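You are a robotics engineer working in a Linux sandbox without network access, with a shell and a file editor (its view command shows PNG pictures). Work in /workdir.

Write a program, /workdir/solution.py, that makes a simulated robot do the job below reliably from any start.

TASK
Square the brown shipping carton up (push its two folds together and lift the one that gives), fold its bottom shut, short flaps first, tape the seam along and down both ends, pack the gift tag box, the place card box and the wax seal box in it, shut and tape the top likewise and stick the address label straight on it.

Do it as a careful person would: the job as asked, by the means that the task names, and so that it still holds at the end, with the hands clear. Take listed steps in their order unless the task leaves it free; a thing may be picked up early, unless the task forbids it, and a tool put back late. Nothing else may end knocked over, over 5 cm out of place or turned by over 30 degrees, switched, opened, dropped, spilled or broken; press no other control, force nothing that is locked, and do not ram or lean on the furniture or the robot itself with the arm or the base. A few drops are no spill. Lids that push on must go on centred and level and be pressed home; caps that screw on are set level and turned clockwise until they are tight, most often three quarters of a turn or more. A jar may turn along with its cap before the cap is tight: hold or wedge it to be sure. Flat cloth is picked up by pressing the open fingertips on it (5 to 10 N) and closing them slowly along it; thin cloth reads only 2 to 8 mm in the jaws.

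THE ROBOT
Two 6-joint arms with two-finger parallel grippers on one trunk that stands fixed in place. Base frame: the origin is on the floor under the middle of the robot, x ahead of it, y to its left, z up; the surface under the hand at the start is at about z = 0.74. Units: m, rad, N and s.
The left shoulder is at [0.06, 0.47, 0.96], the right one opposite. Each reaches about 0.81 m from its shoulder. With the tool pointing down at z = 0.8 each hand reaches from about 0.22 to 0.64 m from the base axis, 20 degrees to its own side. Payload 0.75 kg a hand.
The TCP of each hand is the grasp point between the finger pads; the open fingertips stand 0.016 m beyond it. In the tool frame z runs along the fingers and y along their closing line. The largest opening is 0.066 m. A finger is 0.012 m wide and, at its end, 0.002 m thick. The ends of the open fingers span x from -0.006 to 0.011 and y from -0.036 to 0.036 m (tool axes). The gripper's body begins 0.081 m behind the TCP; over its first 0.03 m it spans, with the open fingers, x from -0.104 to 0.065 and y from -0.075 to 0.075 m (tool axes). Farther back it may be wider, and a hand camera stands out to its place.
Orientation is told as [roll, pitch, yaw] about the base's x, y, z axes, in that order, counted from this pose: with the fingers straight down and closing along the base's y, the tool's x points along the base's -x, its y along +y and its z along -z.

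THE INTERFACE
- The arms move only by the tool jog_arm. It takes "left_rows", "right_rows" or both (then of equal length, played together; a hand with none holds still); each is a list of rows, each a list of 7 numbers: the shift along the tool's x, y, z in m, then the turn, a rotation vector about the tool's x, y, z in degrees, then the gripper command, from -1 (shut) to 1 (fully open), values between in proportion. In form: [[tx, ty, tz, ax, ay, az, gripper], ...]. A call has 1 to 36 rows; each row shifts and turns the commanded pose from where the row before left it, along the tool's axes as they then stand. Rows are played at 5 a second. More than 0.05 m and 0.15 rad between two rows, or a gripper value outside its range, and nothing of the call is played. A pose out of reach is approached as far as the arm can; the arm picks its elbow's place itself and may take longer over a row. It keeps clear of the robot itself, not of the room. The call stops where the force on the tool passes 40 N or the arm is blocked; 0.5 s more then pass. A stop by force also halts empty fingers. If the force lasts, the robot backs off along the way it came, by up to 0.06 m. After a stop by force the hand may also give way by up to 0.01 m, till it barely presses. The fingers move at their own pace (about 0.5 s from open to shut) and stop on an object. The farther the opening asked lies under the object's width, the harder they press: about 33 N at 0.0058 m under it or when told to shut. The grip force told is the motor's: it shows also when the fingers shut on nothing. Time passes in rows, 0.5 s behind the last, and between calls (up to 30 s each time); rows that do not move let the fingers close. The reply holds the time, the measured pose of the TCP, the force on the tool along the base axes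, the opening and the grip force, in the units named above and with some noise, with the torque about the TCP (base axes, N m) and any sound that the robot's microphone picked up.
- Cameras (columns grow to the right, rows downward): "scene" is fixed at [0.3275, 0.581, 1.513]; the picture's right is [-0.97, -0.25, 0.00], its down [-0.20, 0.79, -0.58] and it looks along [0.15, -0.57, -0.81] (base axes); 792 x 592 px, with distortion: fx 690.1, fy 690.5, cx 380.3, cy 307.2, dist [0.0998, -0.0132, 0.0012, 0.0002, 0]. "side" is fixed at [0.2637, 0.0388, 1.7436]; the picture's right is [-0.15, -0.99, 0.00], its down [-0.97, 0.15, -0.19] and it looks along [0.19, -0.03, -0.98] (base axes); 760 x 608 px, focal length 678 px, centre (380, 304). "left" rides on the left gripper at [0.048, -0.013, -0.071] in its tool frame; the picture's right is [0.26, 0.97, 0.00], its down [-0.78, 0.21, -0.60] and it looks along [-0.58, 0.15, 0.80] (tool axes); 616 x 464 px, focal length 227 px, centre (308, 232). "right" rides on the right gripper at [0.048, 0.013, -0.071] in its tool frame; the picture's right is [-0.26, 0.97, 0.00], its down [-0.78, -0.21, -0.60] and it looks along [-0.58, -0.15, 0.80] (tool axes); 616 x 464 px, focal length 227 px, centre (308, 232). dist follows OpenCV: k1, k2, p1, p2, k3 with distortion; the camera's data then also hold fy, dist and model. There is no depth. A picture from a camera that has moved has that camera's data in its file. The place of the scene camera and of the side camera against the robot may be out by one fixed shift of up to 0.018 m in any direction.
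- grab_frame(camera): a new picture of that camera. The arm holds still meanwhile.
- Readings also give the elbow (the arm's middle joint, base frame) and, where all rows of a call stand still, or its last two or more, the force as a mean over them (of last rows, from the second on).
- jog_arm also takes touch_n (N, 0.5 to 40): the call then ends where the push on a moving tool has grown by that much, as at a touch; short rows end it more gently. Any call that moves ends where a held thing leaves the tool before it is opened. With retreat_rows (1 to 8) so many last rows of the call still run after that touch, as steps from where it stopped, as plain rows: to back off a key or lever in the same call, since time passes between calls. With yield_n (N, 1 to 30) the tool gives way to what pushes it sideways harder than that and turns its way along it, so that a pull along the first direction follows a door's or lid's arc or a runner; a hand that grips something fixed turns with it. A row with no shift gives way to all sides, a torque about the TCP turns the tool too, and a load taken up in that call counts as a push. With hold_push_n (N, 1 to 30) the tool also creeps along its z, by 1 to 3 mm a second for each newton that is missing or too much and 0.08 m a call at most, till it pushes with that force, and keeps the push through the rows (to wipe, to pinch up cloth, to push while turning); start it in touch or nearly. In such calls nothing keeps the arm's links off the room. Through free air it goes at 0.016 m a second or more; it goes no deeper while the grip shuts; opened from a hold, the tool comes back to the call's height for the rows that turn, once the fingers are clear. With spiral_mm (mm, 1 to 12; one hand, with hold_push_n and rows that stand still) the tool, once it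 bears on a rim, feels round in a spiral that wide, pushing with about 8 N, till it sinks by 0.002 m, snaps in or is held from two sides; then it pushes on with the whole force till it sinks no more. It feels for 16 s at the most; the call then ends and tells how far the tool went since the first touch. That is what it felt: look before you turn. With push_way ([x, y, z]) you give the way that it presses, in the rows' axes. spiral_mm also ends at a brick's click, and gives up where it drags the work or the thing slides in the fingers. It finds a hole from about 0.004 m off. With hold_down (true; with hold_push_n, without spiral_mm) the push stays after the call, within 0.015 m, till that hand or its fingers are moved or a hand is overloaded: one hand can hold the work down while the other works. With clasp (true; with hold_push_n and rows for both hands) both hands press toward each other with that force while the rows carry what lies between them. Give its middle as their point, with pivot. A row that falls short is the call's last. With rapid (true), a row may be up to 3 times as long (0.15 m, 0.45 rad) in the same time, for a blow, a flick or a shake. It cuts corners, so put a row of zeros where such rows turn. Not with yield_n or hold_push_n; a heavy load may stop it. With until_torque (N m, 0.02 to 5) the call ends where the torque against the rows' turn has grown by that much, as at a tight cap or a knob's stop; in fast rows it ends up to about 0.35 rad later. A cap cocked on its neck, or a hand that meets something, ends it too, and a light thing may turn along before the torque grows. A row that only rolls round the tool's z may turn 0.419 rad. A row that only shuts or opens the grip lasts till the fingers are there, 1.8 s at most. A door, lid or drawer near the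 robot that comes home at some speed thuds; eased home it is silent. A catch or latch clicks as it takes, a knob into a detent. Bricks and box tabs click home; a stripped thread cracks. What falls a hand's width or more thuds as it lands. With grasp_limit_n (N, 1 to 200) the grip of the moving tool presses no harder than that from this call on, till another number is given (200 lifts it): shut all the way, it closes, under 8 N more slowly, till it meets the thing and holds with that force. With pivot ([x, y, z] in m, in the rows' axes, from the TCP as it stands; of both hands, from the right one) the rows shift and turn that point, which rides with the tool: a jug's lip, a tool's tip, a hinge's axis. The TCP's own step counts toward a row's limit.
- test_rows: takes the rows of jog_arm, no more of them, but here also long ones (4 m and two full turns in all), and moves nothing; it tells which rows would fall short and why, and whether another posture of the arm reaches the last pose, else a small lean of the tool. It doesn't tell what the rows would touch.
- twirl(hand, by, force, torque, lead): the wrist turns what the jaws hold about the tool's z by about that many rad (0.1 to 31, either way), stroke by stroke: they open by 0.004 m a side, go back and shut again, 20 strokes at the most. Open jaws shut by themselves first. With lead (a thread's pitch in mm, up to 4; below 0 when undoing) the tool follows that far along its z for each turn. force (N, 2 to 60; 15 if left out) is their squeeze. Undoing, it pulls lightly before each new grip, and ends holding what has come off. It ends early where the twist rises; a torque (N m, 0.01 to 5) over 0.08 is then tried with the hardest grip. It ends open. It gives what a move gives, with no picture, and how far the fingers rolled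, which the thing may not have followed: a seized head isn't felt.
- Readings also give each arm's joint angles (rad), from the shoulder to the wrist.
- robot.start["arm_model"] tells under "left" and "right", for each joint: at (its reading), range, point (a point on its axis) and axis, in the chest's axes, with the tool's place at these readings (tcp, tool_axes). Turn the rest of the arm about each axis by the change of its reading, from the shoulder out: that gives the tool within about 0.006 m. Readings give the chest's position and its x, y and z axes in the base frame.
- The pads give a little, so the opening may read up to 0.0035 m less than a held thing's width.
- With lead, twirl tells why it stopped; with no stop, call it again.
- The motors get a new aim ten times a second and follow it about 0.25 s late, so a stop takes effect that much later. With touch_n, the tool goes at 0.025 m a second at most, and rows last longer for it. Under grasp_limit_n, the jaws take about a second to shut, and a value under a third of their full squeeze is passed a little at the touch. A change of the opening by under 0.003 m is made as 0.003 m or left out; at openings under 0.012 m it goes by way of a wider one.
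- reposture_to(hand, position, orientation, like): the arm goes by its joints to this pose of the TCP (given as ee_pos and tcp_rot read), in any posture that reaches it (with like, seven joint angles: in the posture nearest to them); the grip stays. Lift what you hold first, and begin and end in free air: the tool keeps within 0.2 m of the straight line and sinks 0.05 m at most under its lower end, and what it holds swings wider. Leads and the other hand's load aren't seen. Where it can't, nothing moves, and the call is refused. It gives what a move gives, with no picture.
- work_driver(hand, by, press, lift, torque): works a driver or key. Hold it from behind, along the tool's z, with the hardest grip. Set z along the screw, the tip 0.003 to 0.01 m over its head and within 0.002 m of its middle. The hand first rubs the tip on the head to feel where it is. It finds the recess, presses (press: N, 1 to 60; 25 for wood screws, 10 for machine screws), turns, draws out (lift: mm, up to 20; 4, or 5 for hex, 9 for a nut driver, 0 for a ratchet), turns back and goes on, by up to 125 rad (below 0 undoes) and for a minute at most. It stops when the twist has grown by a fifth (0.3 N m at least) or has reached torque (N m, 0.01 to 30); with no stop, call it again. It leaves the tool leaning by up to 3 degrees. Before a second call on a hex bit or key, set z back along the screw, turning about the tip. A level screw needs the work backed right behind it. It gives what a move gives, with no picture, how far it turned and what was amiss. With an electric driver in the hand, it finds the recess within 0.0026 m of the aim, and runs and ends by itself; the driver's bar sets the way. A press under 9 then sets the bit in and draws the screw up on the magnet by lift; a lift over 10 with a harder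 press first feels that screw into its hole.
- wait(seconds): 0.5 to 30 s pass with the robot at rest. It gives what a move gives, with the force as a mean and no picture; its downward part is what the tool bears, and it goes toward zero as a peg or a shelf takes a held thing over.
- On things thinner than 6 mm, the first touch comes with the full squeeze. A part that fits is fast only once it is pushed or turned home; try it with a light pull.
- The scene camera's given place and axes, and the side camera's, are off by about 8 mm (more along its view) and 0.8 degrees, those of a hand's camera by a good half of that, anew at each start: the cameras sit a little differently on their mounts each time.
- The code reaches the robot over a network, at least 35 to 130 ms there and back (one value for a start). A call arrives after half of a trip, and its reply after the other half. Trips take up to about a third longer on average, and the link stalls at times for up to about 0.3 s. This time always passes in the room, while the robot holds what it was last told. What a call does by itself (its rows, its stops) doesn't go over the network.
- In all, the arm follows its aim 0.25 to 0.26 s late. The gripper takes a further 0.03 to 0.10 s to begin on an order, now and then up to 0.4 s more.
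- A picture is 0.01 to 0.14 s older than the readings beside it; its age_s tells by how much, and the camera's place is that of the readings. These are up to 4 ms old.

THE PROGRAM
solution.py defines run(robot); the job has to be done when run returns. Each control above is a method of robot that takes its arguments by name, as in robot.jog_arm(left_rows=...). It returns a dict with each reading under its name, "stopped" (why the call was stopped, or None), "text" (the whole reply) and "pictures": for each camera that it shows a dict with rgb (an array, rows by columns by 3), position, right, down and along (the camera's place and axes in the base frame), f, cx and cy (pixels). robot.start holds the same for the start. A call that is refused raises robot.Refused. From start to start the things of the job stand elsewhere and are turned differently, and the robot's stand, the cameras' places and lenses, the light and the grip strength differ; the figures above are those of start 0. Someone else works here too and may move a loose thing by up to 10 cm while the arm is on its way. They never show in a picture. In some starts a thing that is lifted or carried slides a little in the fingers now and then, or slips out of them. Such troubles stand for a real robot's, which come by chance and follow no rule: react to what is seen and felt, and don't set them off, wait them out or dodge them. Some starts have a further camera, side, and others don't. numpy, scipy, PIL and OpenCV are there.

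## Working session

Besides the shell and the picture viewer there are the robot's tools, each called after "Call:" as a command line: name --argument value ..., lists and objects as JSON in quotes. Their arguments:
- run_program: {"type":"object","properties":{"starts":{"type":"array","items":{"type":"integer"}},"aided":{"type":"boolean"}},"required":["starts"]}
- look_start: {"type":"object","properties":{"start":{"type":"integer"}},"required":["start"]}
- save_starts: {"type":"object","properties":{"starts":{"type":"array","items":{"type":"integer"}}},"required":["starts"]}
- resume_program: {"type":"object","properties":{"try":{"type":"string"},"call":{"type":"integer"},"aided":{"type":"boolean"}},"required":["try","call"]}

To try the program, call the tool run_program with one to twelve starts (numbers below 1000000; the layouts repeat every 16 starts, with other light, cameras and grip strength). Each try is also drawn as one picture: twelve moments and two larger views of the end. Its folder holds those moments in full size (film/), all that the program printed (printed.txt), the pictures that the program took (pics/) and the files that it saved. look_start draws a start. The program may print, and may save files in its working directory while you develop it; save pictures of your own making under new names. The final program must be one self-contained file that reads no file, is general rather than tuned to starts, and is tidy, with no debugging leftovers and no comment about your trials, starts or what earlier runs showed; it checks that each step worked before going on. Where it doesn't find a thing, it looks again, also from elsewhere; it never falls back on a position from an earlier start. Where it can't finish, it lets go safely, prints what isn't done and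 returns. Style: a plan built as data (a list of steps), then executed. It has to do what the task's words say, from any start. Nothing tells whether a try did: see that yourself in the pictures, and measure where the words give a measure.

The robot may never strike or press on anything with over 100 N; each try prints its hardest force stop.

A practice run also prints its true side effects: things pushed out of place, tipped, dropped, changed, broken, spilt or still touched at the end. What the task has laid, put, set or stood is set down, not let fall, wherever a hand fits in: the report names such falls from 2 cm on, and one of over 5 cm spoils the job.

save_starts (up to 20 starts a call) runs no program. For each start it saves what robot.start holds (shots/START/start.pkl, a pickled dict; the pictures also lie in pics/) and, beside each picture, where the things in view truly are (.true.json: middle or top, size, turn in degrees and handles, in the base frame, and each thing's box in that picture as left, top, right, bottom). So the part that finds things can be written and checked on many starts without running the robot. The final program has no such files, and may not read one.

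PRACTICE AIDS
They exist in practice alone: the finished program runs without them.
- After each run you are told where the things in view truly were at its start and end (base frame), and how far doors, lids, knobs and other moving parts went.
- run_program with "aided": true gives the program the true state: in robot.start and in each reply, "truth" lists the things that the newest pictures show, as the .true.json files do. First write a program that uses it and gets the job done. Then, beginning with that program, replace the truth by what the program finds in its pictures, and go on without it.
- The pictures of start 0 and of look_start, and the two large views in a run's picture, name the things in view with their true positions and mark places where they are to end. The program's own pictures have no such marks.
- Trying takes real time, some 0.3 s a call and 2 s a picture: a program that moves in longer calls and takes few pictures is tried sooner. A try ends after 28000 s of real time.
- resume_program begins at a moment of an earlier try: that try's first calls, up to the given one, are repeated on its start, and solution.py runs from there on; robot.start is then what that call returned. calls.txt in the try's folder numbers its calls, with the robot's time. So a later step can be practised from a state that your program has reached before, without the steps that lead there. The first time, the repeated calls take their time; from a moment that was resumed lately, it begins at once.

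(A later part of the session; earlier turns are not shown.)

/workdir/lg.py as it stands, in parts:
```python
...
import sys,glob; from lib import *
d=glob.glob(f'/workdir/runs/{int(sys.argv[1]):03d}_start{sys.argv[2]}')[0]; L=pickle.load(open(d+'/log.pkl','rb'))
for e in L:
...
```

```bash
cd /workdir; ls runs/101_start204 runs/101_start204/film; ls runs/101_start204/pics | wc -l; ls runs/101_start204/pics | sed -n '200,330p' | grep png | tr '\n' ' '; sed -n '330,400p' runs/101_start204/calls.txt | tr '\n' ';'
```

```text
runs/101_start204:
calls.txt
film
film.png
pics
printed.txt
solution.py

runs/101_start204/film:
00_0s.png
01_64s.png
02_151s.png
03_251s.png
04_377s.png
05_464s.png
06_526s.png
07_642s.png
08_690s.png
09_735s.png
10_809s.png
11_874s.png
434
270_side.png 271_left.png 272_right.png 279_scene.png 280_side.png 281_left.png 282_right.png 291_scene.png 292_side.png 293_left.png 294_right.png 298_scene.png 299_side.png 300_left.png 301_right.png 308_scene.png 309_side.png 310_left.png 311_right.png 315_scene.png 316_side.png 317_left.png 318_right.png 324_scene.png 325_side.png 326_right.png 330_scene.png 331_side.png 332_left.png 333_right.png 339_right.png 344_scene.png 345_side.png 346_left.png 347_right.png 353_scene.png 354_side.png 355_right.png 359_scene.png 360_side.png 361_left.png 362_right.png 368_right.png 373_scene.png 374_side.png 375_left.png 376_right.png 382_scene.png 383_side.png 384_right.png 388_scene.png 389_side.png 390_left.png 391_right.png 394_scene.png 395_side.png 396_left.png 397_right.png 398_scene.png 399_side.png 400_right.png 404_scene.png 405_side.png 406_left.png 407_right.png 413_right.png 330 496.3 s jog_arm;331 496.4 s grab_frame;332 496.5 s grab_frame;333 496.6 s grab_frame;334 496.8 s grab_frame;335 498.6 s jog_arm;336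 499.5 s jog_arm;337 501.5 s jog_arm;338 502.8 s jog_arm;339 504.2 s jog_arm;340 504.3 s grab_frame;341 506.1 s jog_arm;342 509.6 s jog_arm;343 510.6 s jog_arm;344 511.4 s jog_arm;345 511.5 s grab_frame;346 511.6 s grab_frame;347 511.8 s grab_frame;348 511.9 s grab_frame;349 512.8 s jog_arm;350 513.6 s jog_arm;351 514.8 s jog_arm;352 517.9 s jog_arm;353 520.9 s jog_arm;354 521.0 s grab_frame;355 521.1 s grab_frame;356 521.2 s grab_frame;357 524.4 s jog_arm;358 525.2 s jog_arm;359 526.2 s jog_arm;360 526.3 s grab_frame;361 526.5 s grab_frame;362 526.6 s grab_frame;363 526.7 s grab_frame;364 527.9 s jog_arm;365 530.8 s jog_arm;366 530.9 s grab_frame;367 531.1 s grab_frame;368 531.2 s grab_frame;369 531.3 s grab_frame;370 531.7 s grab_frame;371 531.9 s grab_frame;372 532.0 s grab_frame;373 534.8 s jog_arm;374 535.8 s jog_arm;375 536.6 s jog_arm;376 536.7 s grab_frame;377 536.9 s grab_frame;378 537.1 s grab_frame;379 537.2 s grab_frame;380 539.3 s jog_arm;381 540.1 s jog_arm;382 542.5 s jog_arm;383 544.2 s jog_arm;384 545.6 s jog_arm;385 545.8 s grab_frame;386 548.4 s jog_arm;387 551.3 s jog_arm;388 552.5 s reposture_to;389 554.5 s jog_arm;390 555.5 s jog_arm;391 556.4 s jog_arm;392 556.5 s grab_frame;393 556.6 s grab_frame;394 556.8 s grab_frame;395 556.9 s grab_frame;396 559.9 s jog_arm;397 563.5 s wait;398 565.3 s jog_arm;399 567.6 s jog_arm;400 568.7 s reposture_to;
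```

View /workdir/runs/101_start204/film.png

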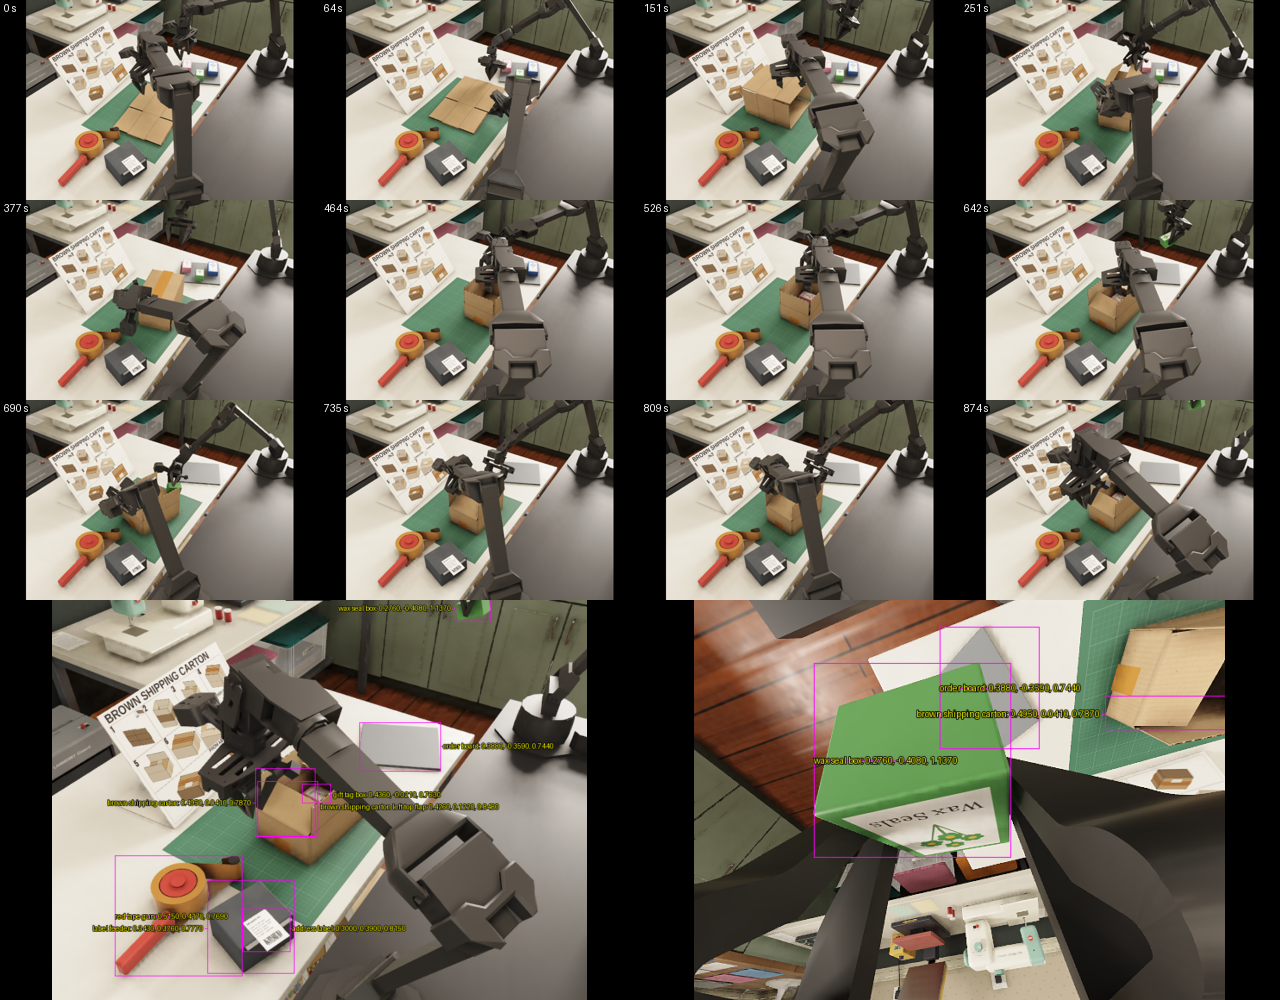

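```bash
cd /workdir; cat > mos.py <<'E'
# mos.py run start cols scale name... : a mosaic of the program's own pictures
import sys,cv2,glob,numpy as np
d=glob.glob(f'/workdir/runs/{int(sys.argv[1]):03d}_start{sys.argv[2]}')[0]; cols=int(sys.argv[3]); w=int(sys.argv[4]); ims=[]
for n in sys.argv[5:]:
    im=cv2.resize(cv2.imread(glob.glob(f'{d}/pics/{n}*.png')[0]),(w,w*3//4),interpolation=cv2.INTER_AREA); cv2.putText(im,n,(4,16),0,0.55,(0,255,255),2); ims.append(im)
ims+=[np.zeros_like(ims[0])]*(-len(ims)%cols)
cv2.imwrite('/workdir/shots.png',np.vstack([np.hstack(ims[i:i+cols]) for i in range(0,len(ims),cols)]))
E
ls runs/101_start204/pics | grep png | sed -n '160,185p' | tr '\n' ' '; python3 mos.py 101 204 3 460 368 376 384 391 397 400 407 413 389 395 405 404
```

```text
400_right.png 404_scene.png 405_side.png 406_left.png 407_right.png 413_right.png 420_scene.png 421_side.png 422_left.png 423_right.png 430_scene.png 431_side.png 432_left.png 433_right.png 437_scene.png 438_side.png 439_left.png 440_right.png 469_scene.png 470_side.png 471_left.png 472_right.png 474_scene.png 475_side.png 476_left.png 477_right.png 
```

View /workdir/shots.png

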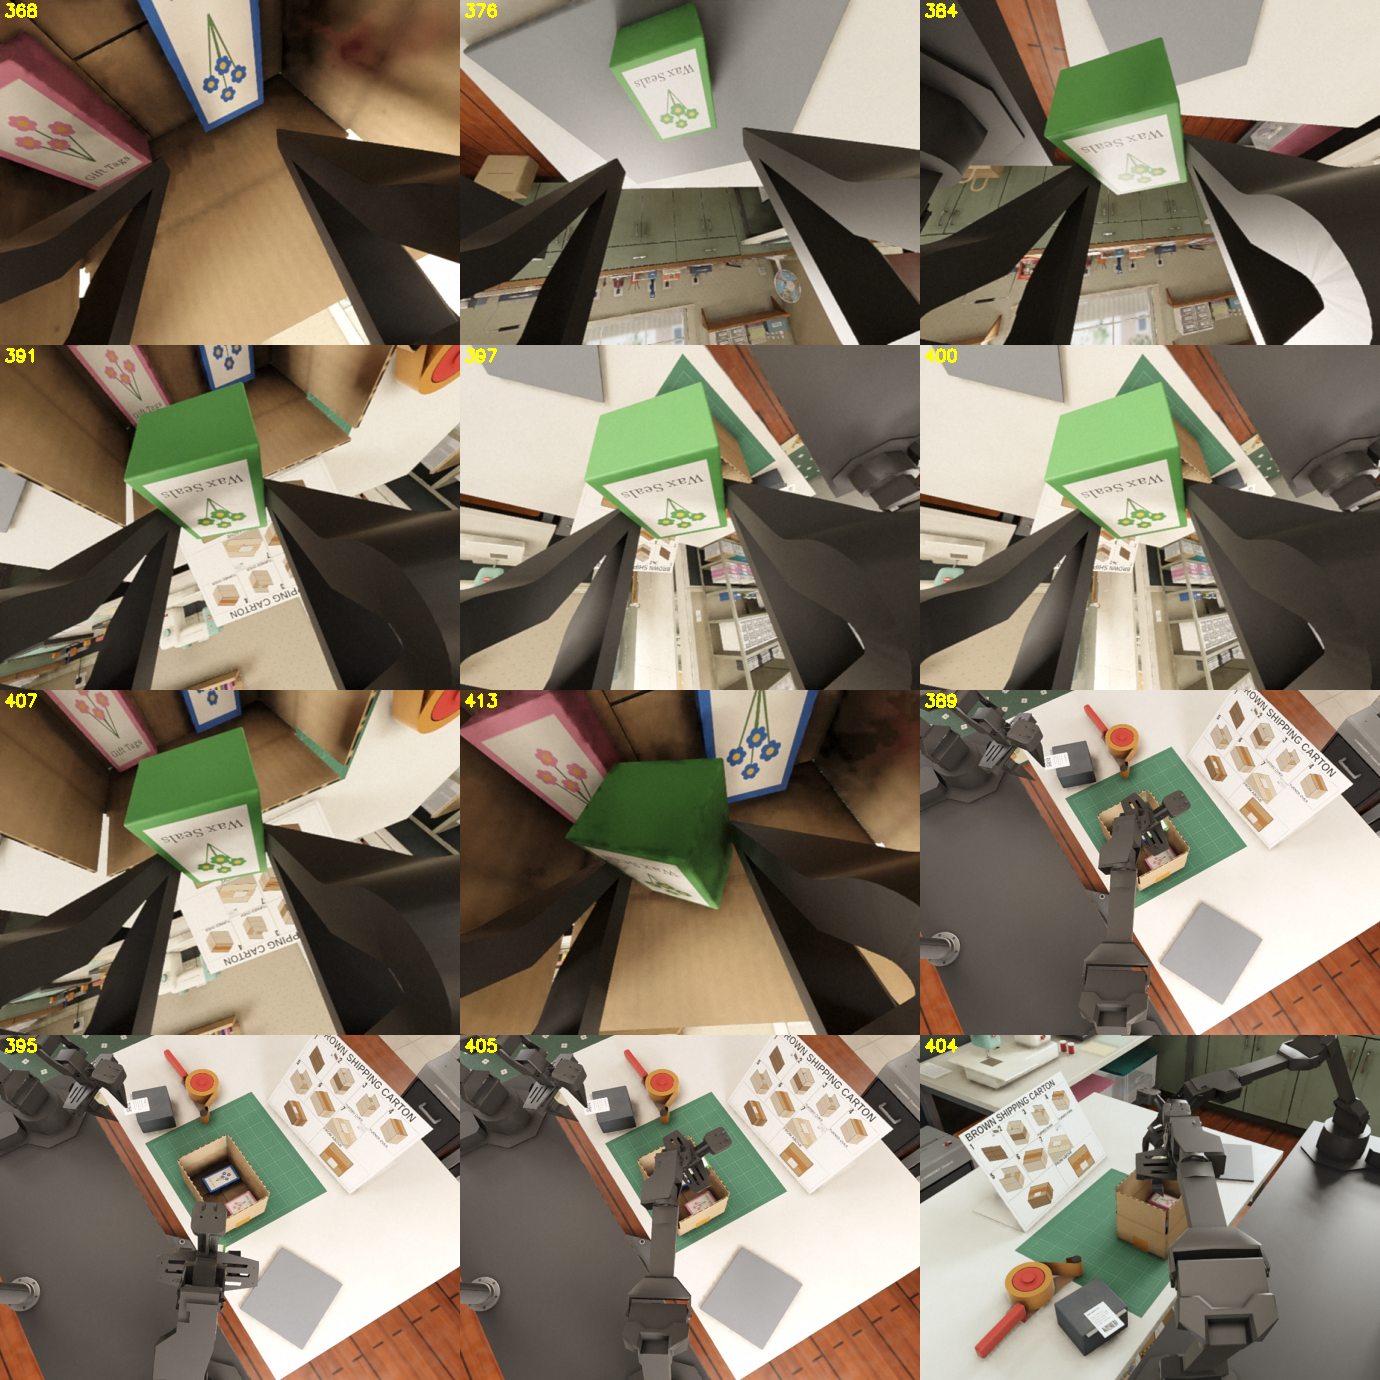

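```bash
cd /workdir; python3 mos.py 101 204 2 700 374 383 389 395 382 388; cat runs/101_start204/pics/384_right.json | cut -c1-600; sed -n '353,366p' runs/101_start204/calls.txt; head -3 runs/101_start204/calls.txt
```

```text
{"position": [0.2927, -0.2686, 1.0415], "right": [0.9637, 0.2452, 0.106], "down": [0.0112, -0.4337, 0.901], "along": [0.2669, -0.8671, -0.4207], "f": 226.9, "cx": 308.0, "cy": 232.0, "age_s": 0.036}
353 520.9 s jog_arm
354 521.0 s grab_frame
355 521.1 s grab_frame
356 521.2 s grab_frame
357 524.4 s jog_arm
358 525.2 s jog_arm
359 526.2 s jog_arm
360 526.3 s grab_frame
361 526.5 s grab_frame
362 526.6 s grab_frame
363 526.7 s grab_frame
364 527.9 s jog_arm
365 530.8 s jog_arm
366 530.9 s grab_frame
1 1.6 s reposture_to
2 3.4 s reposture_to
3 3.5 s grab_frame
```

View /workdir/shots.png

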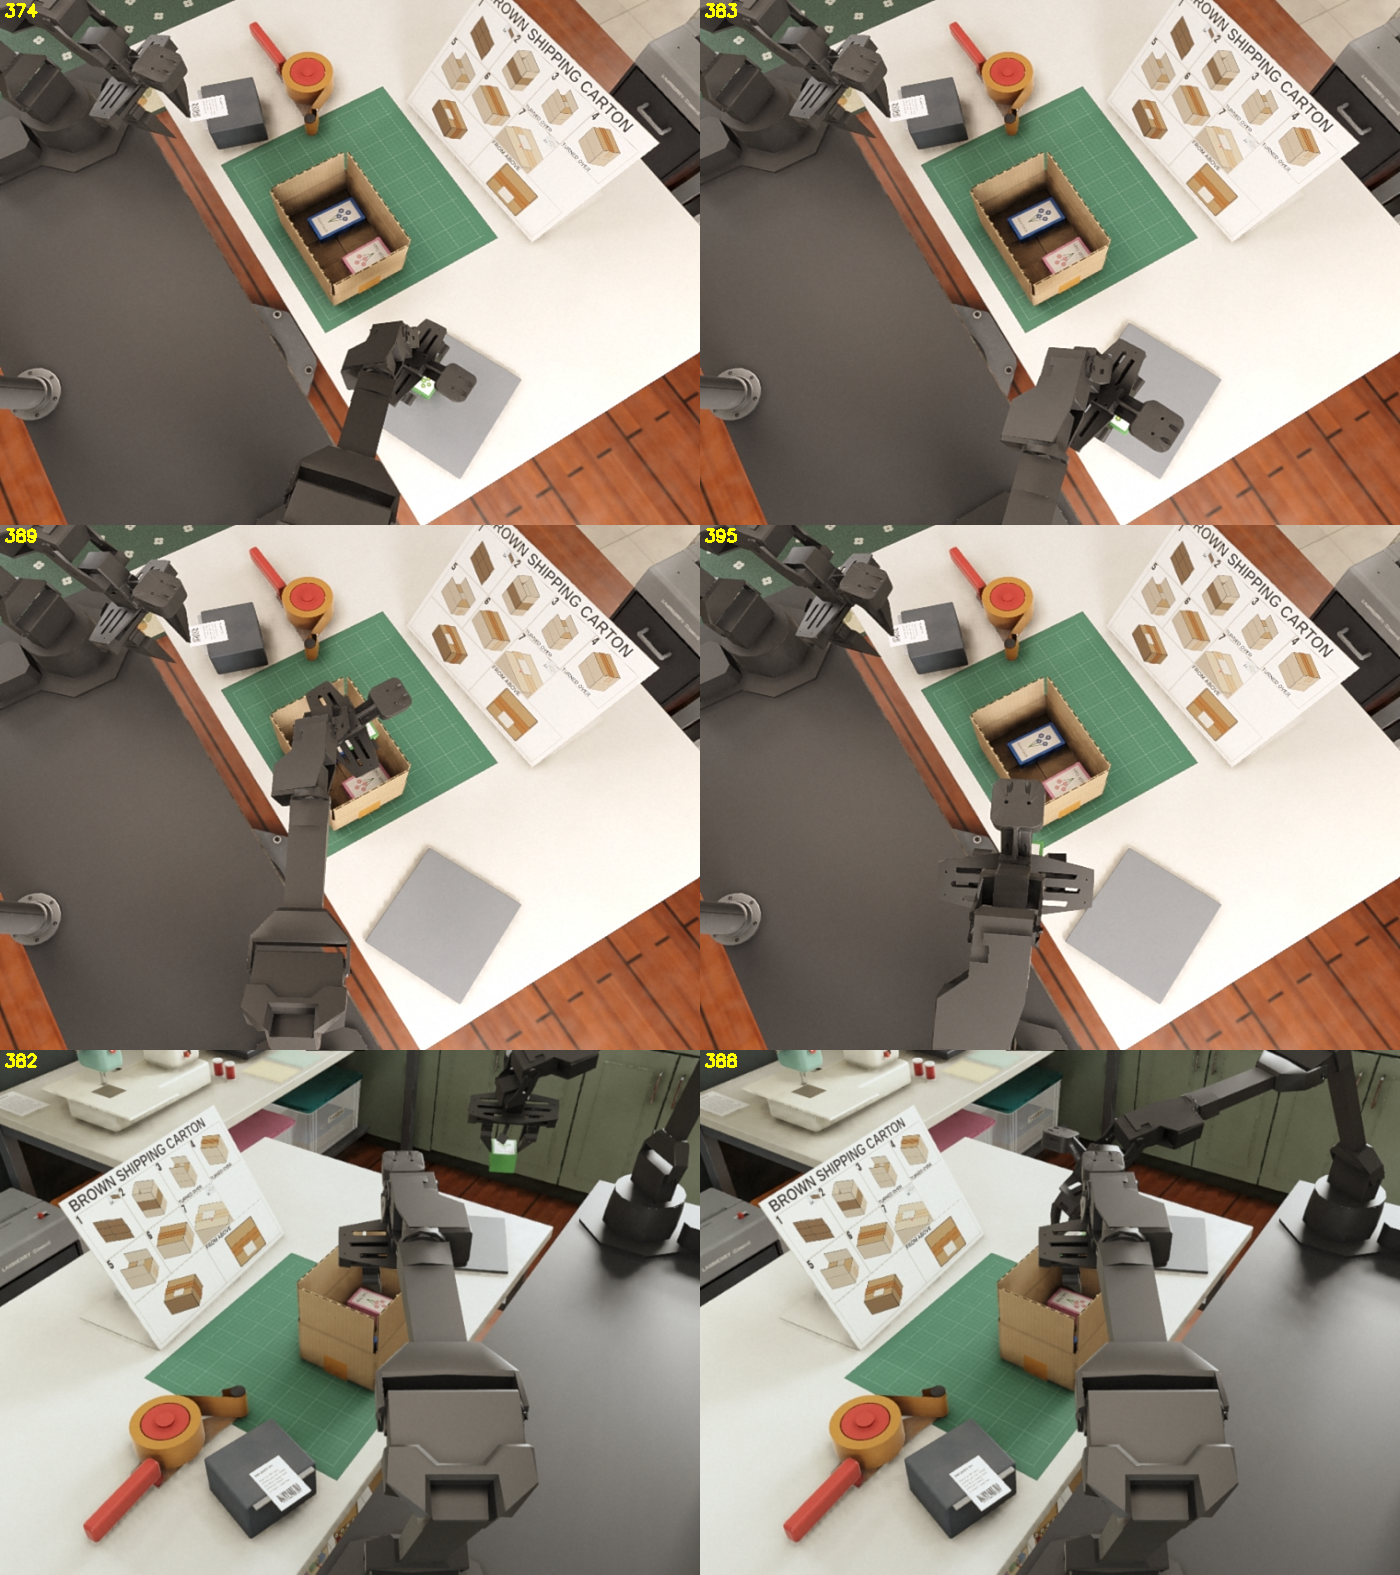

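```bash
cd /workdir && ls src && wc -l src/* && cat src/j_pack.py
```

```text
a_geo.py
b_vis.py
c_rig.py
d_models.py
e_shapes.py
f_cell.py
g_site.py
h_square.py
i_turn.py
j_pack.py
k_fold.py
l_tape.py
m_label.py
y_plan.py
z_dev.py
   149 src/a_geo.py
   195 src/b_vis.py
   322 src/c_rig.py
   341 src/d_models.py
    37 src/e_shapes.py
   284 src/f_cell.py
   104 src/g_site.py
   138 src/h_square.py
    95 src/i_turn.py
   124 src/j_pack.py
   140 src/k_fold.py
   192 src/l_tape.py
   101 src/m_label.py
    52 src/y_plan.py
   173 src/z_dev.py
  2447 total
# ---------------------------------------------------------------- taking things and packing the boxes

FLOOR = TABLE + 0.0065                                  # of the upright carton
SLOTS = dict(zip(BOXES, ((0.056, 18), (-0.054, -18), (0.0, 0))))        # where along the carton, and how far the hand rolls
TURNS_ASIDE = (0, -45, 45, -80, 80)


def lowest(blocks):
    return np.vstack(corners(blocks))[:, 2].min()


def rising_path(cell, arm, low, turn=0):
    """From a pose on the table to over the carton's height, drawing in toward the shoulder or so many degrees aside of it."""
    top, inward = np.vstack(corners(cell.carton.blocks()))[:, 2].max() + 0.04 - TABLE, rot(rad(turn) * EZ) @ -outward(arm, low.p)
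    return [low] + [low + (height * EZ + 0.4 * (height - 0.04) * inward) for height in np.linspace(0.04, max(0.18, top), 6)]


def grasp_path(cell, arm, thing, hold, lean):
    """From where the hand's camera sees a thing down to a grasp, and up again. The hand leans by a rotation vector, told
    in the thing's frame. The gun is so long that it is looked at from farther back and above."""
    upright = thing.pose @ hold
    low = tips_at(upright(TIP), rot(thing.pose.R @ lean) @ upright.R)
    path = rising_path(cell, arm, low)
    first, look = path[3], path[1]
    if thing.name == "tape gun":
        first = look = backed(tips_at(path[2](TIP), aim(low.R[:, 2] - 0.5 * EZ, low.R[:, 0])), 0.09)
    return [first, look, low + 0.035 * EZ, low, path[-1]]


def take(cell, arm, name, options, opening, force):
    """Grasps a thing by the best of these (hold, lean) and lifts it clear of the others."""
    thing, arm.grip = cell.known(name), grip_for(opening)
    way = Way(arm, [grasp_path(cell, arm, thing, *option) for option in options], cell.obstacles(name, "board"), 0.17)
    cell.approach(name, way)
    cell.move({arm: way.path[2]})
    cell.settle(arm)
    cell.move({arm: way.path[3]}, 0.08)
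    cell.grip(arm, 0, 6, grasp_limit_n=force)
    if abs(arm.opening - KINDS[name].width) > 0.008:
        cell.release([arm], opening)
        raise Trouble(f"the fingers have missed the {name}")
    place = cell.things[name].level
    if name not in cell.homes or place.gap(cell.homes[name])[0] > 0.04:
        cell.homes[name] = place
    arm.taken = place.inv() @ way.path[3]
    cell.carry(arm, name, options[way.choice][0])
    paths = [rising_path(cell, arm, way.path[3], turn)[1:] for turn in TURNS_ASIDE]
    cell.move({arm: Way(arm, paths, cell.obstacles("board"), 0.15, 1).path or paths[0]}, 0.12)


def put_back(cell, arm):
    """Sets what an arm carries down flat where it was first taken. For reach and room it may be shifted and turned a
    little, or else come down leaning as it was taken."""
    with suppress(Trouble):
        cell.check_hold(arm)
    name, paths = arm.carried, []
    thing, home = cell.things[name], cell.homes[name]
    flat = thing.level.inv() @ thing.pose @ arm.hold
    shifts = [np.zeros(3)] + [0.013 * heading(a) for a in rad(np.arange(0, 360, 45))]
    for share, turn, shift in product((0, 0.5, 1), (0, 13, -13), shifts):
        down = Pose(home.p + shift, rot(rad(turn) * EZ) @ home.R) @ flat.toward(arm.taken, share)
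        down += (lowest(thing.blocks()) - lowest(placed(down, arm.held))) * EZ
        paths += [rising_path(cell, arm, down, aside)[::-1] for aside in TURNS_ASIDE]
    way = Way(arm, paths, cell.obstacles("board"), 0.13)
    cell.begin(way)
    cell.move({arm: way.path[2:-1]}, 0.12)
    cell.move({arm: way.path[-1].pushing(-10 * arm.load[0] * EZ)}, 0.05)
    laid, arm.push = arm.pose @ arm.hold.inv(), np.zeros(3)
    cell.things[name] = cell.things[name].at(np.r_[laid.p[:2], np.arctan2(laid.R[1, 0], laid.R[0, 0])])
    cell.release([arm], arm.opening + 0.022)
    cell.move({arm: way.path[-2:0:-1]}, 0.12)


def box_hold(name):
    """The hold on a box that has the fingertips 0.042 m beyond the carton's middle when the box lies near its far wall."""
    half = KINDS[name].blocks[0][1]
    return tips_at(vec(0, half[1] - 0.025, half[2] - 0.012), aim(slant(EY, 26), -EY))


def packing_path(carton, name, held):
    """From over the open carton down to a box's slot, with the held blocks just on the floor."""
    (along, roll), half = SLOTS[name], KINDS[name].blocks[0][1]

    def at(along, roll, height):
        box = carton.level @ Pose((along, 0.067 - half[1], 0.03), rot(-rad(roll) * EY))
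        hand = box @ box_hold(name)
        shift = np.clip(box.p - hand(held[0][0].p), -0.01, 0.01) * (1, 1, 0)
        return hand + (shift + (FLOOR + height - lowest(placed(hand, held))) * EZ)

    return [at(0, -12, 0.2), at(0, -12, 0.175), at(0, -8, 0.12), at(0.6 * along, roll, 0.06), at(along, roll, 0.03), at(along, roll, 0)]


def packing_costs(cell, carton, sites):
    paths = [packing_path(carton, name, placed(box_hold(name).inv(), KINDS[name].blocks)) for name in BOXES if name in cell.things]
    return site_costs(cell, carton, sites, [(cell.right, pose) for path in paths for pose in path[1::2]])


def seen_inside(cell, name):
    """Whether the right hand's camera shows at least 3 square centimetres of the box's colour low in the carton."""
    places = cell.carton.level(table_grid(np.arange(-0.1, 0.1, 0.002), np.arange(-0.07, 0.07, 0.002), 0.03).reshape(-1, 3))
    return np.sum(agreement(cell.views("right"), KINDS[name].patches[0][0], places) > 0.4) * 0.002 ** 2 > 0.0003


def pack(cell, name):
    """The right hand takes a box from the board and sets it down in the carton."""
    arm = cell.right
    cell.known("carton")
    if arm.carried != name:
        bring(cell, packing_costs)
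        holds = [Pose(R=rot(turn * EZ)) @ box_hold(name) for turn in (0, np.pi)]
        take(cell, arm, name, [(hold, rad(lean) * EY) for lean in (0, 12, -12) for hold in holds], 0.066, 12)
    cell.check_hold(arm)
    way = Way(arm, [packing_path(cell.carton, name, arm.held)])
    cell.approach("carton", way)
    cell.move({arm: way.path[2:4]}, 0.15)
    cell.settle(arm)
    cell.move({arm: way.path[4:]}, 0.05)
    cell.release([arm], KINDS[name].width + 0.008)
    cell.move({arm: way.path[-2:2:-1]}, 0.1)
    inside = seen_inside(cell, name)
    cell.move({arm: way.path[2::-1]}, 0.15)
    if not inside:
        raise Trouble(f"the {name} is not to be seen in the carton")
    del cell.things[name]
```

```bash
cd /workdir && cat src/f_cell.py && cat src/y_plan.py
```

```text
# ---------------------------------------------------------------- getting about

FAINT, SEEN, SURE = 0.25, 0.42, 0.68                    # shares of an outline that hint at a thing, show it, and leave no doubt


def slant(toward, degrees):
    """The direction that leans so far from straight down."""
    return np.asarray(toward) * np.sin(rad(degrees)) - EZ * np.cos(rad(degrees))


def outward(arm, point):
    """The level direction from an arm's shoulder to a point."""
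    return unit((point - shoulder(arm.hand)) * (1, 1, 0))


def pressing(point, normal, R, finger=0.0):
    """The pose in which the shut fingertips, or the one so far along y, just touch a face at that point."""
    return tips_at(point + normal * (np.abs(normal @ R)[:2] @ (0.005, 0.0015 if finger else 0.003)) - finger * R[:, 1], R)


def backed(pose, by):
    """The pose drawn back along the fingers."""
    return pose + -by * pose.R[:, 2]


def eased(path):
    """The poses without their pushes."""
    return [pose.pushing(np.zeros(3)) for pose in path]


def joint_route(start, end, first, last):
    """A route of the joints on which the arm is raised so far at first and at last. Rows can't take the wrist through its
    straight pose, so the middle leg is a hop over that, or else has no length."""
    a, b = start - first * np.eye(6)[1], end - last * np.eye(6)[1]
    crossing = a[4] * b[4] < 0
    middle, hop = a + (a[4] / (a[4] - b[4]) if crossing else 0.5) * (b - a), 0.15 * crossing * np.sign(a[4]) * np.eye(6)[4]
    return [start, a, middle + hop, middle - hop, b, end]


GUN_HOLD = tips_at(vec(-0.072, -0.0276, -0.0155), aim(slant(EX, 42), -EX))


def straightened(hold):
    """The hold on the gun with its handle flat between the pads, as it comes to lie once its weight is off them."""
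    return Pose(hold.p * (1, 0, 1) + GUN_HOLD.p * EY, rot(rotvec(hold.R @ GUN_HOLD.R.T) * EY) @ GUN_HOLD.R)


class Way:
    """Of several paths of poses for an arm, the one that it follows with the most ease, and its posture at the start."""

    def __init__(self, arm, paths, obstacles=(), enough=0.3, postures=2):
        self.arm, self.path, self.q, self.ease, self.choice = arm, None, None, -np.inf, None
        for k, path in enumerate(paths):
            for q in arm.postures(path[0], arm.aim)[:postures]:
                track = arm.trace(path, q)
                if track is None:
                    continue
                ease = min(enough, *arm.ease(np.array(track))) - 0.003 * np.abs(q - arm.aim).sum() - 0.04 * k / len(paths)
                if obstacles and ease > self.ease:
                    ease += 20 * min(0, *(clearance(arm_blocks(arm, q), obstacles) - 0.008 for q in track))
                if ease > self.ease:
                    self.path, self.q, self.ease, self.choice = path, q, ease, k


class Cell(Rig):
    """The rig, and what is known of the things on the table."""

    def __init__(self, robot):
        super().__init__(robot)
        self.things, self.homes, self.doubted, self.taped = {}, {}, set(), []

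    @property
    def carton(self):
        return self.things["carton"]

    @property
    def edge(self):
        """Where the table begins, a little before the mat."""
        return self.mat[0] - 0.235

    @property
    def table(self):
        return [span((self.edge - 0.02, 1), (-1, 1), (0.5, TABLE))]

    def obstacles(self, *but):
        """The blocks of the robot's body, the leaflet behind the mat and the things that lie about, but for those named."""
        x, y, _ = self.mat
        but += (self.left.carried, self.right.carried)
        body = placed(Pose((self.left.error[6:9] + self.right.error[6:9]) / 2), BODY)
        leaflet = span((x + 0.245, x + 0.5), (y - 0.25, y + 0.25), (0.7, 1.0))
        return body + [leaflet] + [block for name, thing in self.things.items() if name not in but for block in thing.blocks()]

    def travel(self, goals):
        """Goes through free air to joint readings ({arm: q}), with the arms raised on the way as far as is needed."""
        fixed = self.obstacles() + self.table

        def room(qs):
            left, right = (arm_blocks(arm, qs.get(arm, arm.aim)) for arm in (self.left, self.right))
            moving = (left if self.left in goals else []) + (right if self.right in goals else [])
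            return min(clearance(moving, fixed), clearance(left, right))

        def least_room(routes):
            return min(room({arm: route[k] + (route[k + 1] - route[k]) * t for arm, route in routes.items()})
                       for k, count in enumerate((3, 6, 1, 6, 3)) for t in (np.arange(count) + 0.5) / count)

        need, tried = min(0.03, room({}), room(goals)) - 0.003, []
        for raised in ((0, 0), (0, 0.2), (0.2, 0), (0.2, 0.2), (0.2, 0.45), (0.45, 0.2), (0.45, 0.45), (0.7, 0.7)):
            routes = {arm: joint_route(arm.aim, q, *raised) for arm, q in goals.items()}
            tried.append((least_room(routes), routes))
            if tried[-1][0] >= need:
                break
        least, routes = max(tried, key=lambda t: t[0])
        if least < min(0, need) - 0.01:
            raise Trouble("there is no clear way for the arms")
        hopping = [arm for arm, route in routes.items() if route[2][4] != route[3][4]]
        if hopping:
            self.swing({arm: route[1:3] for arm, route in routes.items()})
        for arm in hopping:
            self.sync(arm, routes[arm][3])
        self.swing({arm: route[4:] if hopping else [route[1], route[2], route[4], route[5]] for arm, route in routes.items()})

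    def begin(self, *ways):
        """Takes the arms to the start of their ways and on to the second pose, where they settle."""
        if any(way.path is None for way in ways):
            raise Trouble("the work is out of reach")
        self.travel({way.arm: way.q for way in ways})
        self.move({way.arm: way.path[1] for way in ways})
        self.settle(*(way.arm for way in ways))

    def approach(self, name, *ways):
        """Begins the ways to a thing, looks at it once more, and shifts them to where it is now."""
        known = self.things[name]
        self.begin(*ways)
        thing, support = self.spot(self.views(), [known])
        distance, turn = known.level.gap(thing.level)
        if support >= SEEN:
            self.things[name] = thing
        if support < SEEN or distance > 0.015 or turn > 0.15:
            self.move({way.arm: way.path[0] for way in ways})
            raise Trouble(f"the {name} is not where it was")
        for way in ways:
            way.path = [(thing.level @ known.level.inv() @ pose).pushing(pose.push) for pose in way.path]

    def watch(self, middle, spread=0.0, back=0.25):
        """Takes the hands, clear over everything, to where their cameras see a place, or one to either side of it."""
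        goals = {}
        for arm in self.arms.values():
            place, foot = middle + arm.side * spread * EY, shoulder(arm.hand) * (1, 1, 0)
            toward = outward(arm, place)
            out = (place - foot) @ toward - back
            height = TABLE + (0.39 if arm.carried else 0.31)
            pose = tips_at(foot + np.clip(out, 0.24, 0.42) * toward + height * EZ, aim(slant(toward, 24), -toward))
            goals[arm] = arm.postures(pose, vec(0, 0, 0, 0, 1.3, 0))[0] if out < 0.55 else parked(arm)
        self.travel(goals)
        for arm in goals:
            if arm.adrift:
                self.sync(arm, arm.aim)

    def views(self, *names):
        """New pictures, of all cameras if none is named, in which the arms are marked."""
        solids = corners([(pose, half + 0.003) for arm in self.arms.values() for pose, half in arm_blocks(arm, arm.q)])
        views = [self.look(name) for name in names or (*self.fixed, *SIDE)]
        for view in views:
            view.hide(solids)
        return views

    def screened(self, views, thing):
        """The views with the things marked that stand between their cameras and this one."""
        others = [other for name, other in self.things.items() if name not in (thing.name, "board", self.left.carried, self.right.carried)]
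        return [view.behind([solid for other in others if norm(other.x[:2] - view.pose.p[:2]) < norm(thing.x[:2] - view.pose.p[:2])
                             for solid in corners(other.blocks())]) for view in views]

    def spot(self, views, guesses, within=0.13):
        """The best fit of a thing in any of the guessed states, where it was or within that distance, and its support.
        Between states whose outlines fit alike, the colours inside them decide; the first guess is the likeliest."""
        if guesses[0].name in self.things:
            views = self.screened(views, guesses[0])
        fits = [guess.fitted(views, WIDE) for guess in guesses]
        best = fits[0]
        if fits[1:]:
            best = max(fits, key=lambda fit: fit[1] + 12 * coverage(views, is_carton, corners(fit[0].blocks())) + 0.04 * (fit is fits[0]))
        if best[1] < SURE:
            x, y = guesses[0].x[:2]
            places = table_grid(np.arange(max(x - within, self.edge), min(x + within, self.mat[0] + 0.3), 0.02),
                                np.arange(max(y - within, -0.72), min(y + within, 0.72), 0.02), TABLE).reshape(-1, 3)
            best = max(best, find(views, guesses, places), key=lambda fit: fit[1])
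        return best

    def locate(self, *guesses, views=None):
        """Finds a thing in one of the guessed states, looking from several places if need be."""
        name, place, best = guesses[0].name, guesses[0].level.p, (None, 0)
        for lookout in [None] * bool(views) + [(place,), (self.mat, 0.0, 0.45), (self.mat, 0.3), (place, 0.0, 0.12)]:
            if lookout:
                self.watch(*lookout)
                views = self.views()
            best = max(best, self.spot(views, guesses, 1.0), key=lambda fit: fit[1])
            if best[1] >= SEEN + 0.1:
                break
        if best[1] < SEEN:
            raise Trouble(f"the {name} is not to be seen")
        self.things[name] = best[0]
        self.doubted.discard(name)
        return best[0]

    def known(self, name, *states):
        """A thing as it was last seen. After any trouble it is looked for anew, also in these other states."""
        return self.locate(self.things[name], *states) if name in self.doubted else self.things[name]

    def pinch(self, *arms):
        for arm in arms:
            arm.grip, arm.pinching = -1.0, True
        self.stay(arms, 3)

    def release(self, arms, opening):
        for arm in arms:
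            arm.grip, arm.pinching = grip_for(opening), False
            self.carry(arm, None)
        self.stay(arms, 3, grasp_limit_n=200)

    def carry(self, arm, name, hold=Pose()):
        """Notes that an arm holds a thing, or nothing; hold is the pose of the TCP in the thing's frame."""
        kind = KINDS.get(name, NOTHING)
        arm.carried, arm.hold, arm.held = name, hold, placed(hold.inv(), kind.blocks)
        arm.load, arm.point = (kind.mass, hold.inv().p), hold.inv()(ROLLER) if kind is GUN else TIP

    def show_gun(self):
        """Holds the gun up between the arms, with its side toward the right hand's camera."""
        ahead, side = unit(vec(1, -1, -0.5)), heading(rad(-135))
        gun = Pose((0.44, 0.12, TABLE + 0.375), np.column_stack([ahead, np.cross(side, ahead), side]))
        toward = slant(heading(rad(70)), 65)
        eye = tips_at(gun.p - 0.15 * toward, aim(toward, -EZ))
        self.travel({arm: arm.postures(pose, arm.aim)[0] for arm, pose in ((self.left, gun @ self.left.hold), (self.right, eye))})

    def check_hold(self, arm):
        """Looks how the thing that an arm carries lies in its fingers. The gun may also have pried them apart."""
        name, closing, pried = arm.carried, np.abs(arm.hold.R[:, 1]), arm.carried == "tape gun"
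        if pried:
            self.show_gun()
        arm.held, spread = [], np.r_[0.006 - 0.0045 * closing, 0.012 + 0.07 * closing + 0.1 * pried * EZ]
        views, thing, support = self.views(*self.fixed, "right"), Thing(name, arm.pose @ arm.hold.inv()), FAINT
        for turn in (0, 0.25, -0.25):
            guess = Thing(name, arm.pose @ Pose(R=rot(turn * EY)) @ arm.hold.inv())
            thing, support = max((thing, support), guess.fitted(views, WIDE, spread, arm.hold.p), key=lambda fit: fit[1])
            if support >= SEEN:
                break
        hold = thing.pose.inv() @ arm.pose
        self.carry(arm, name, straightened(hold) if pried else hold)
        if abs(arm.opening - KINDS[name].width) > 0.008:
            raise Trouble(f"the {name} is not in the fingers as it should be")

    def recover(self):
        """After trouble: lets the carton go, notes what has been lost, and draws the hands back from the work."""
        self.doubted = set(self.things)
        for arm in self.arms.values():
            if arm.pinching or (arm.carried and arm.opening < KINDS[arm.carried].width - 0.01):
                self.release([arm], 0.03)
            self.carry(arm, arm.carried, arm.hold)
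            arm.push = np.zeros(3)
        for arm in sorted(self.arms.values(), key=lambda arm: not arm.carried):
            if self.things and clearance(arm_blocks(arm, arm.q), self.obstacles() + self.table) < 0.02:
                self.withdraw(arm)

    def withdraw(self, arm):
        """Draws a hand up, an empty one first back along its fingers; where it can't go that way, the shoulder raises it."""
        back = arm.pose + 0.04 * EZ if arm.carried else backed(arm.pose, 0.04) + 0.005 * EZ
        for goal in (back, back + (0.07 * EZ - 0.02 * outward(arm, back.p))):
            for speed in (0.08, 0.04, 0.02):
                with suppress(Trouble):
                    self.move({arm: goal}, speed)
                    break
            else:
                self.glide({arm: [(arm.aim - 0.12 * np.eye(6)[1], np.zeros(3))]}, 0.05)


def survey(cell):
    """Finds all the things. The board lies under the boxes, turned as they are."""
    views = cell.views(*cell.fixed)
    cell.watch(cell.mat, 0.25)
    views += cell.views(*SIDE)
    for name in ("tape gun", "label feeder", *BOXES):
        cell.locate(Thing(name).at(np.r_[cell.mat[:2], 0]), views=views)
    cell.locate(Carton("lying", np.r_[cell.mat[:2], -SQUARE, rad(2)]), views=views)
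    boxes = np.array([cell.things[name].x for name in BOXES])
    cell.things["board"] = Thing("board").at(np.r_[boxes[:, :2].mean(0), np.angle(np.exp(4j * boxes[:, 2]).sum()) / 4])
# ---------------------------------------------------------------- the job

PLAN = [
    ("set the cameras and the arms against the mat", calibrate),
    ("find the things", survey),
    ("lift the flat carton's fold", lift_fold),
    ("square the carton up", bend_square),
    ("stand it with its bottom up", roll_up, "upturned"),
    ("fold the bottom's short flaps", fold_short_flaps),
    ("fold the bottom's long flaps", fold_long_flaps),
    ("tape the bottom", tape_seam),
    ("tip the carton over", tip_over),
    ("stand it upright", roll_up, "upright"),
    *((f"pack the {name}", pack, name) for name in BOXES),
    ("fold the top's short flaps", fold_short_flaps),
    ("fold the top's long flaps", fold_long_flaps),
    ("tape the top", tape_seam),
    ("take the address label", take_label),
    ("stick the label on", stick_label),
    ("see that the label lies straight", check_label),
]
TRIES = 4


def attempt(cell, text, step, *arguments):
    """Carries a step out, anew after any trouble. Returns whether it came off."""
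    for _ in range(TRIES):
        try:
            step(cell, *arguments)
            return True
        except (Trouble, ValueError, cell.robot.Refused) as trouble:
            print(f"Trying to {text}: {trouble}")
            with suppress(Trouble, ValueError, cell.robot.Refused):
                cell.recover()
    return False


def leave(cell):
    """Sets down what is still carried, and takes the hands clear."""
    for arm in cell.arms.values():
        if arm.carried in cell.things:
            put_back(cell, arm)
    if cell.things:
        cell.travel({arm: parked(arm) for arm in cell.arms.values()})


def run(robot):
    cell = Cell(robot)
    undone = [text for text, *_ in dropwhile(lambda step: attempt(cell, *step), PLAN)]
    if not attempt(cell, "take the hands clear", leave):
        undone.append("take the hands clear")
    print(f"Not done: {'; '.join(undone)}." if undone else "The job is done.")
```

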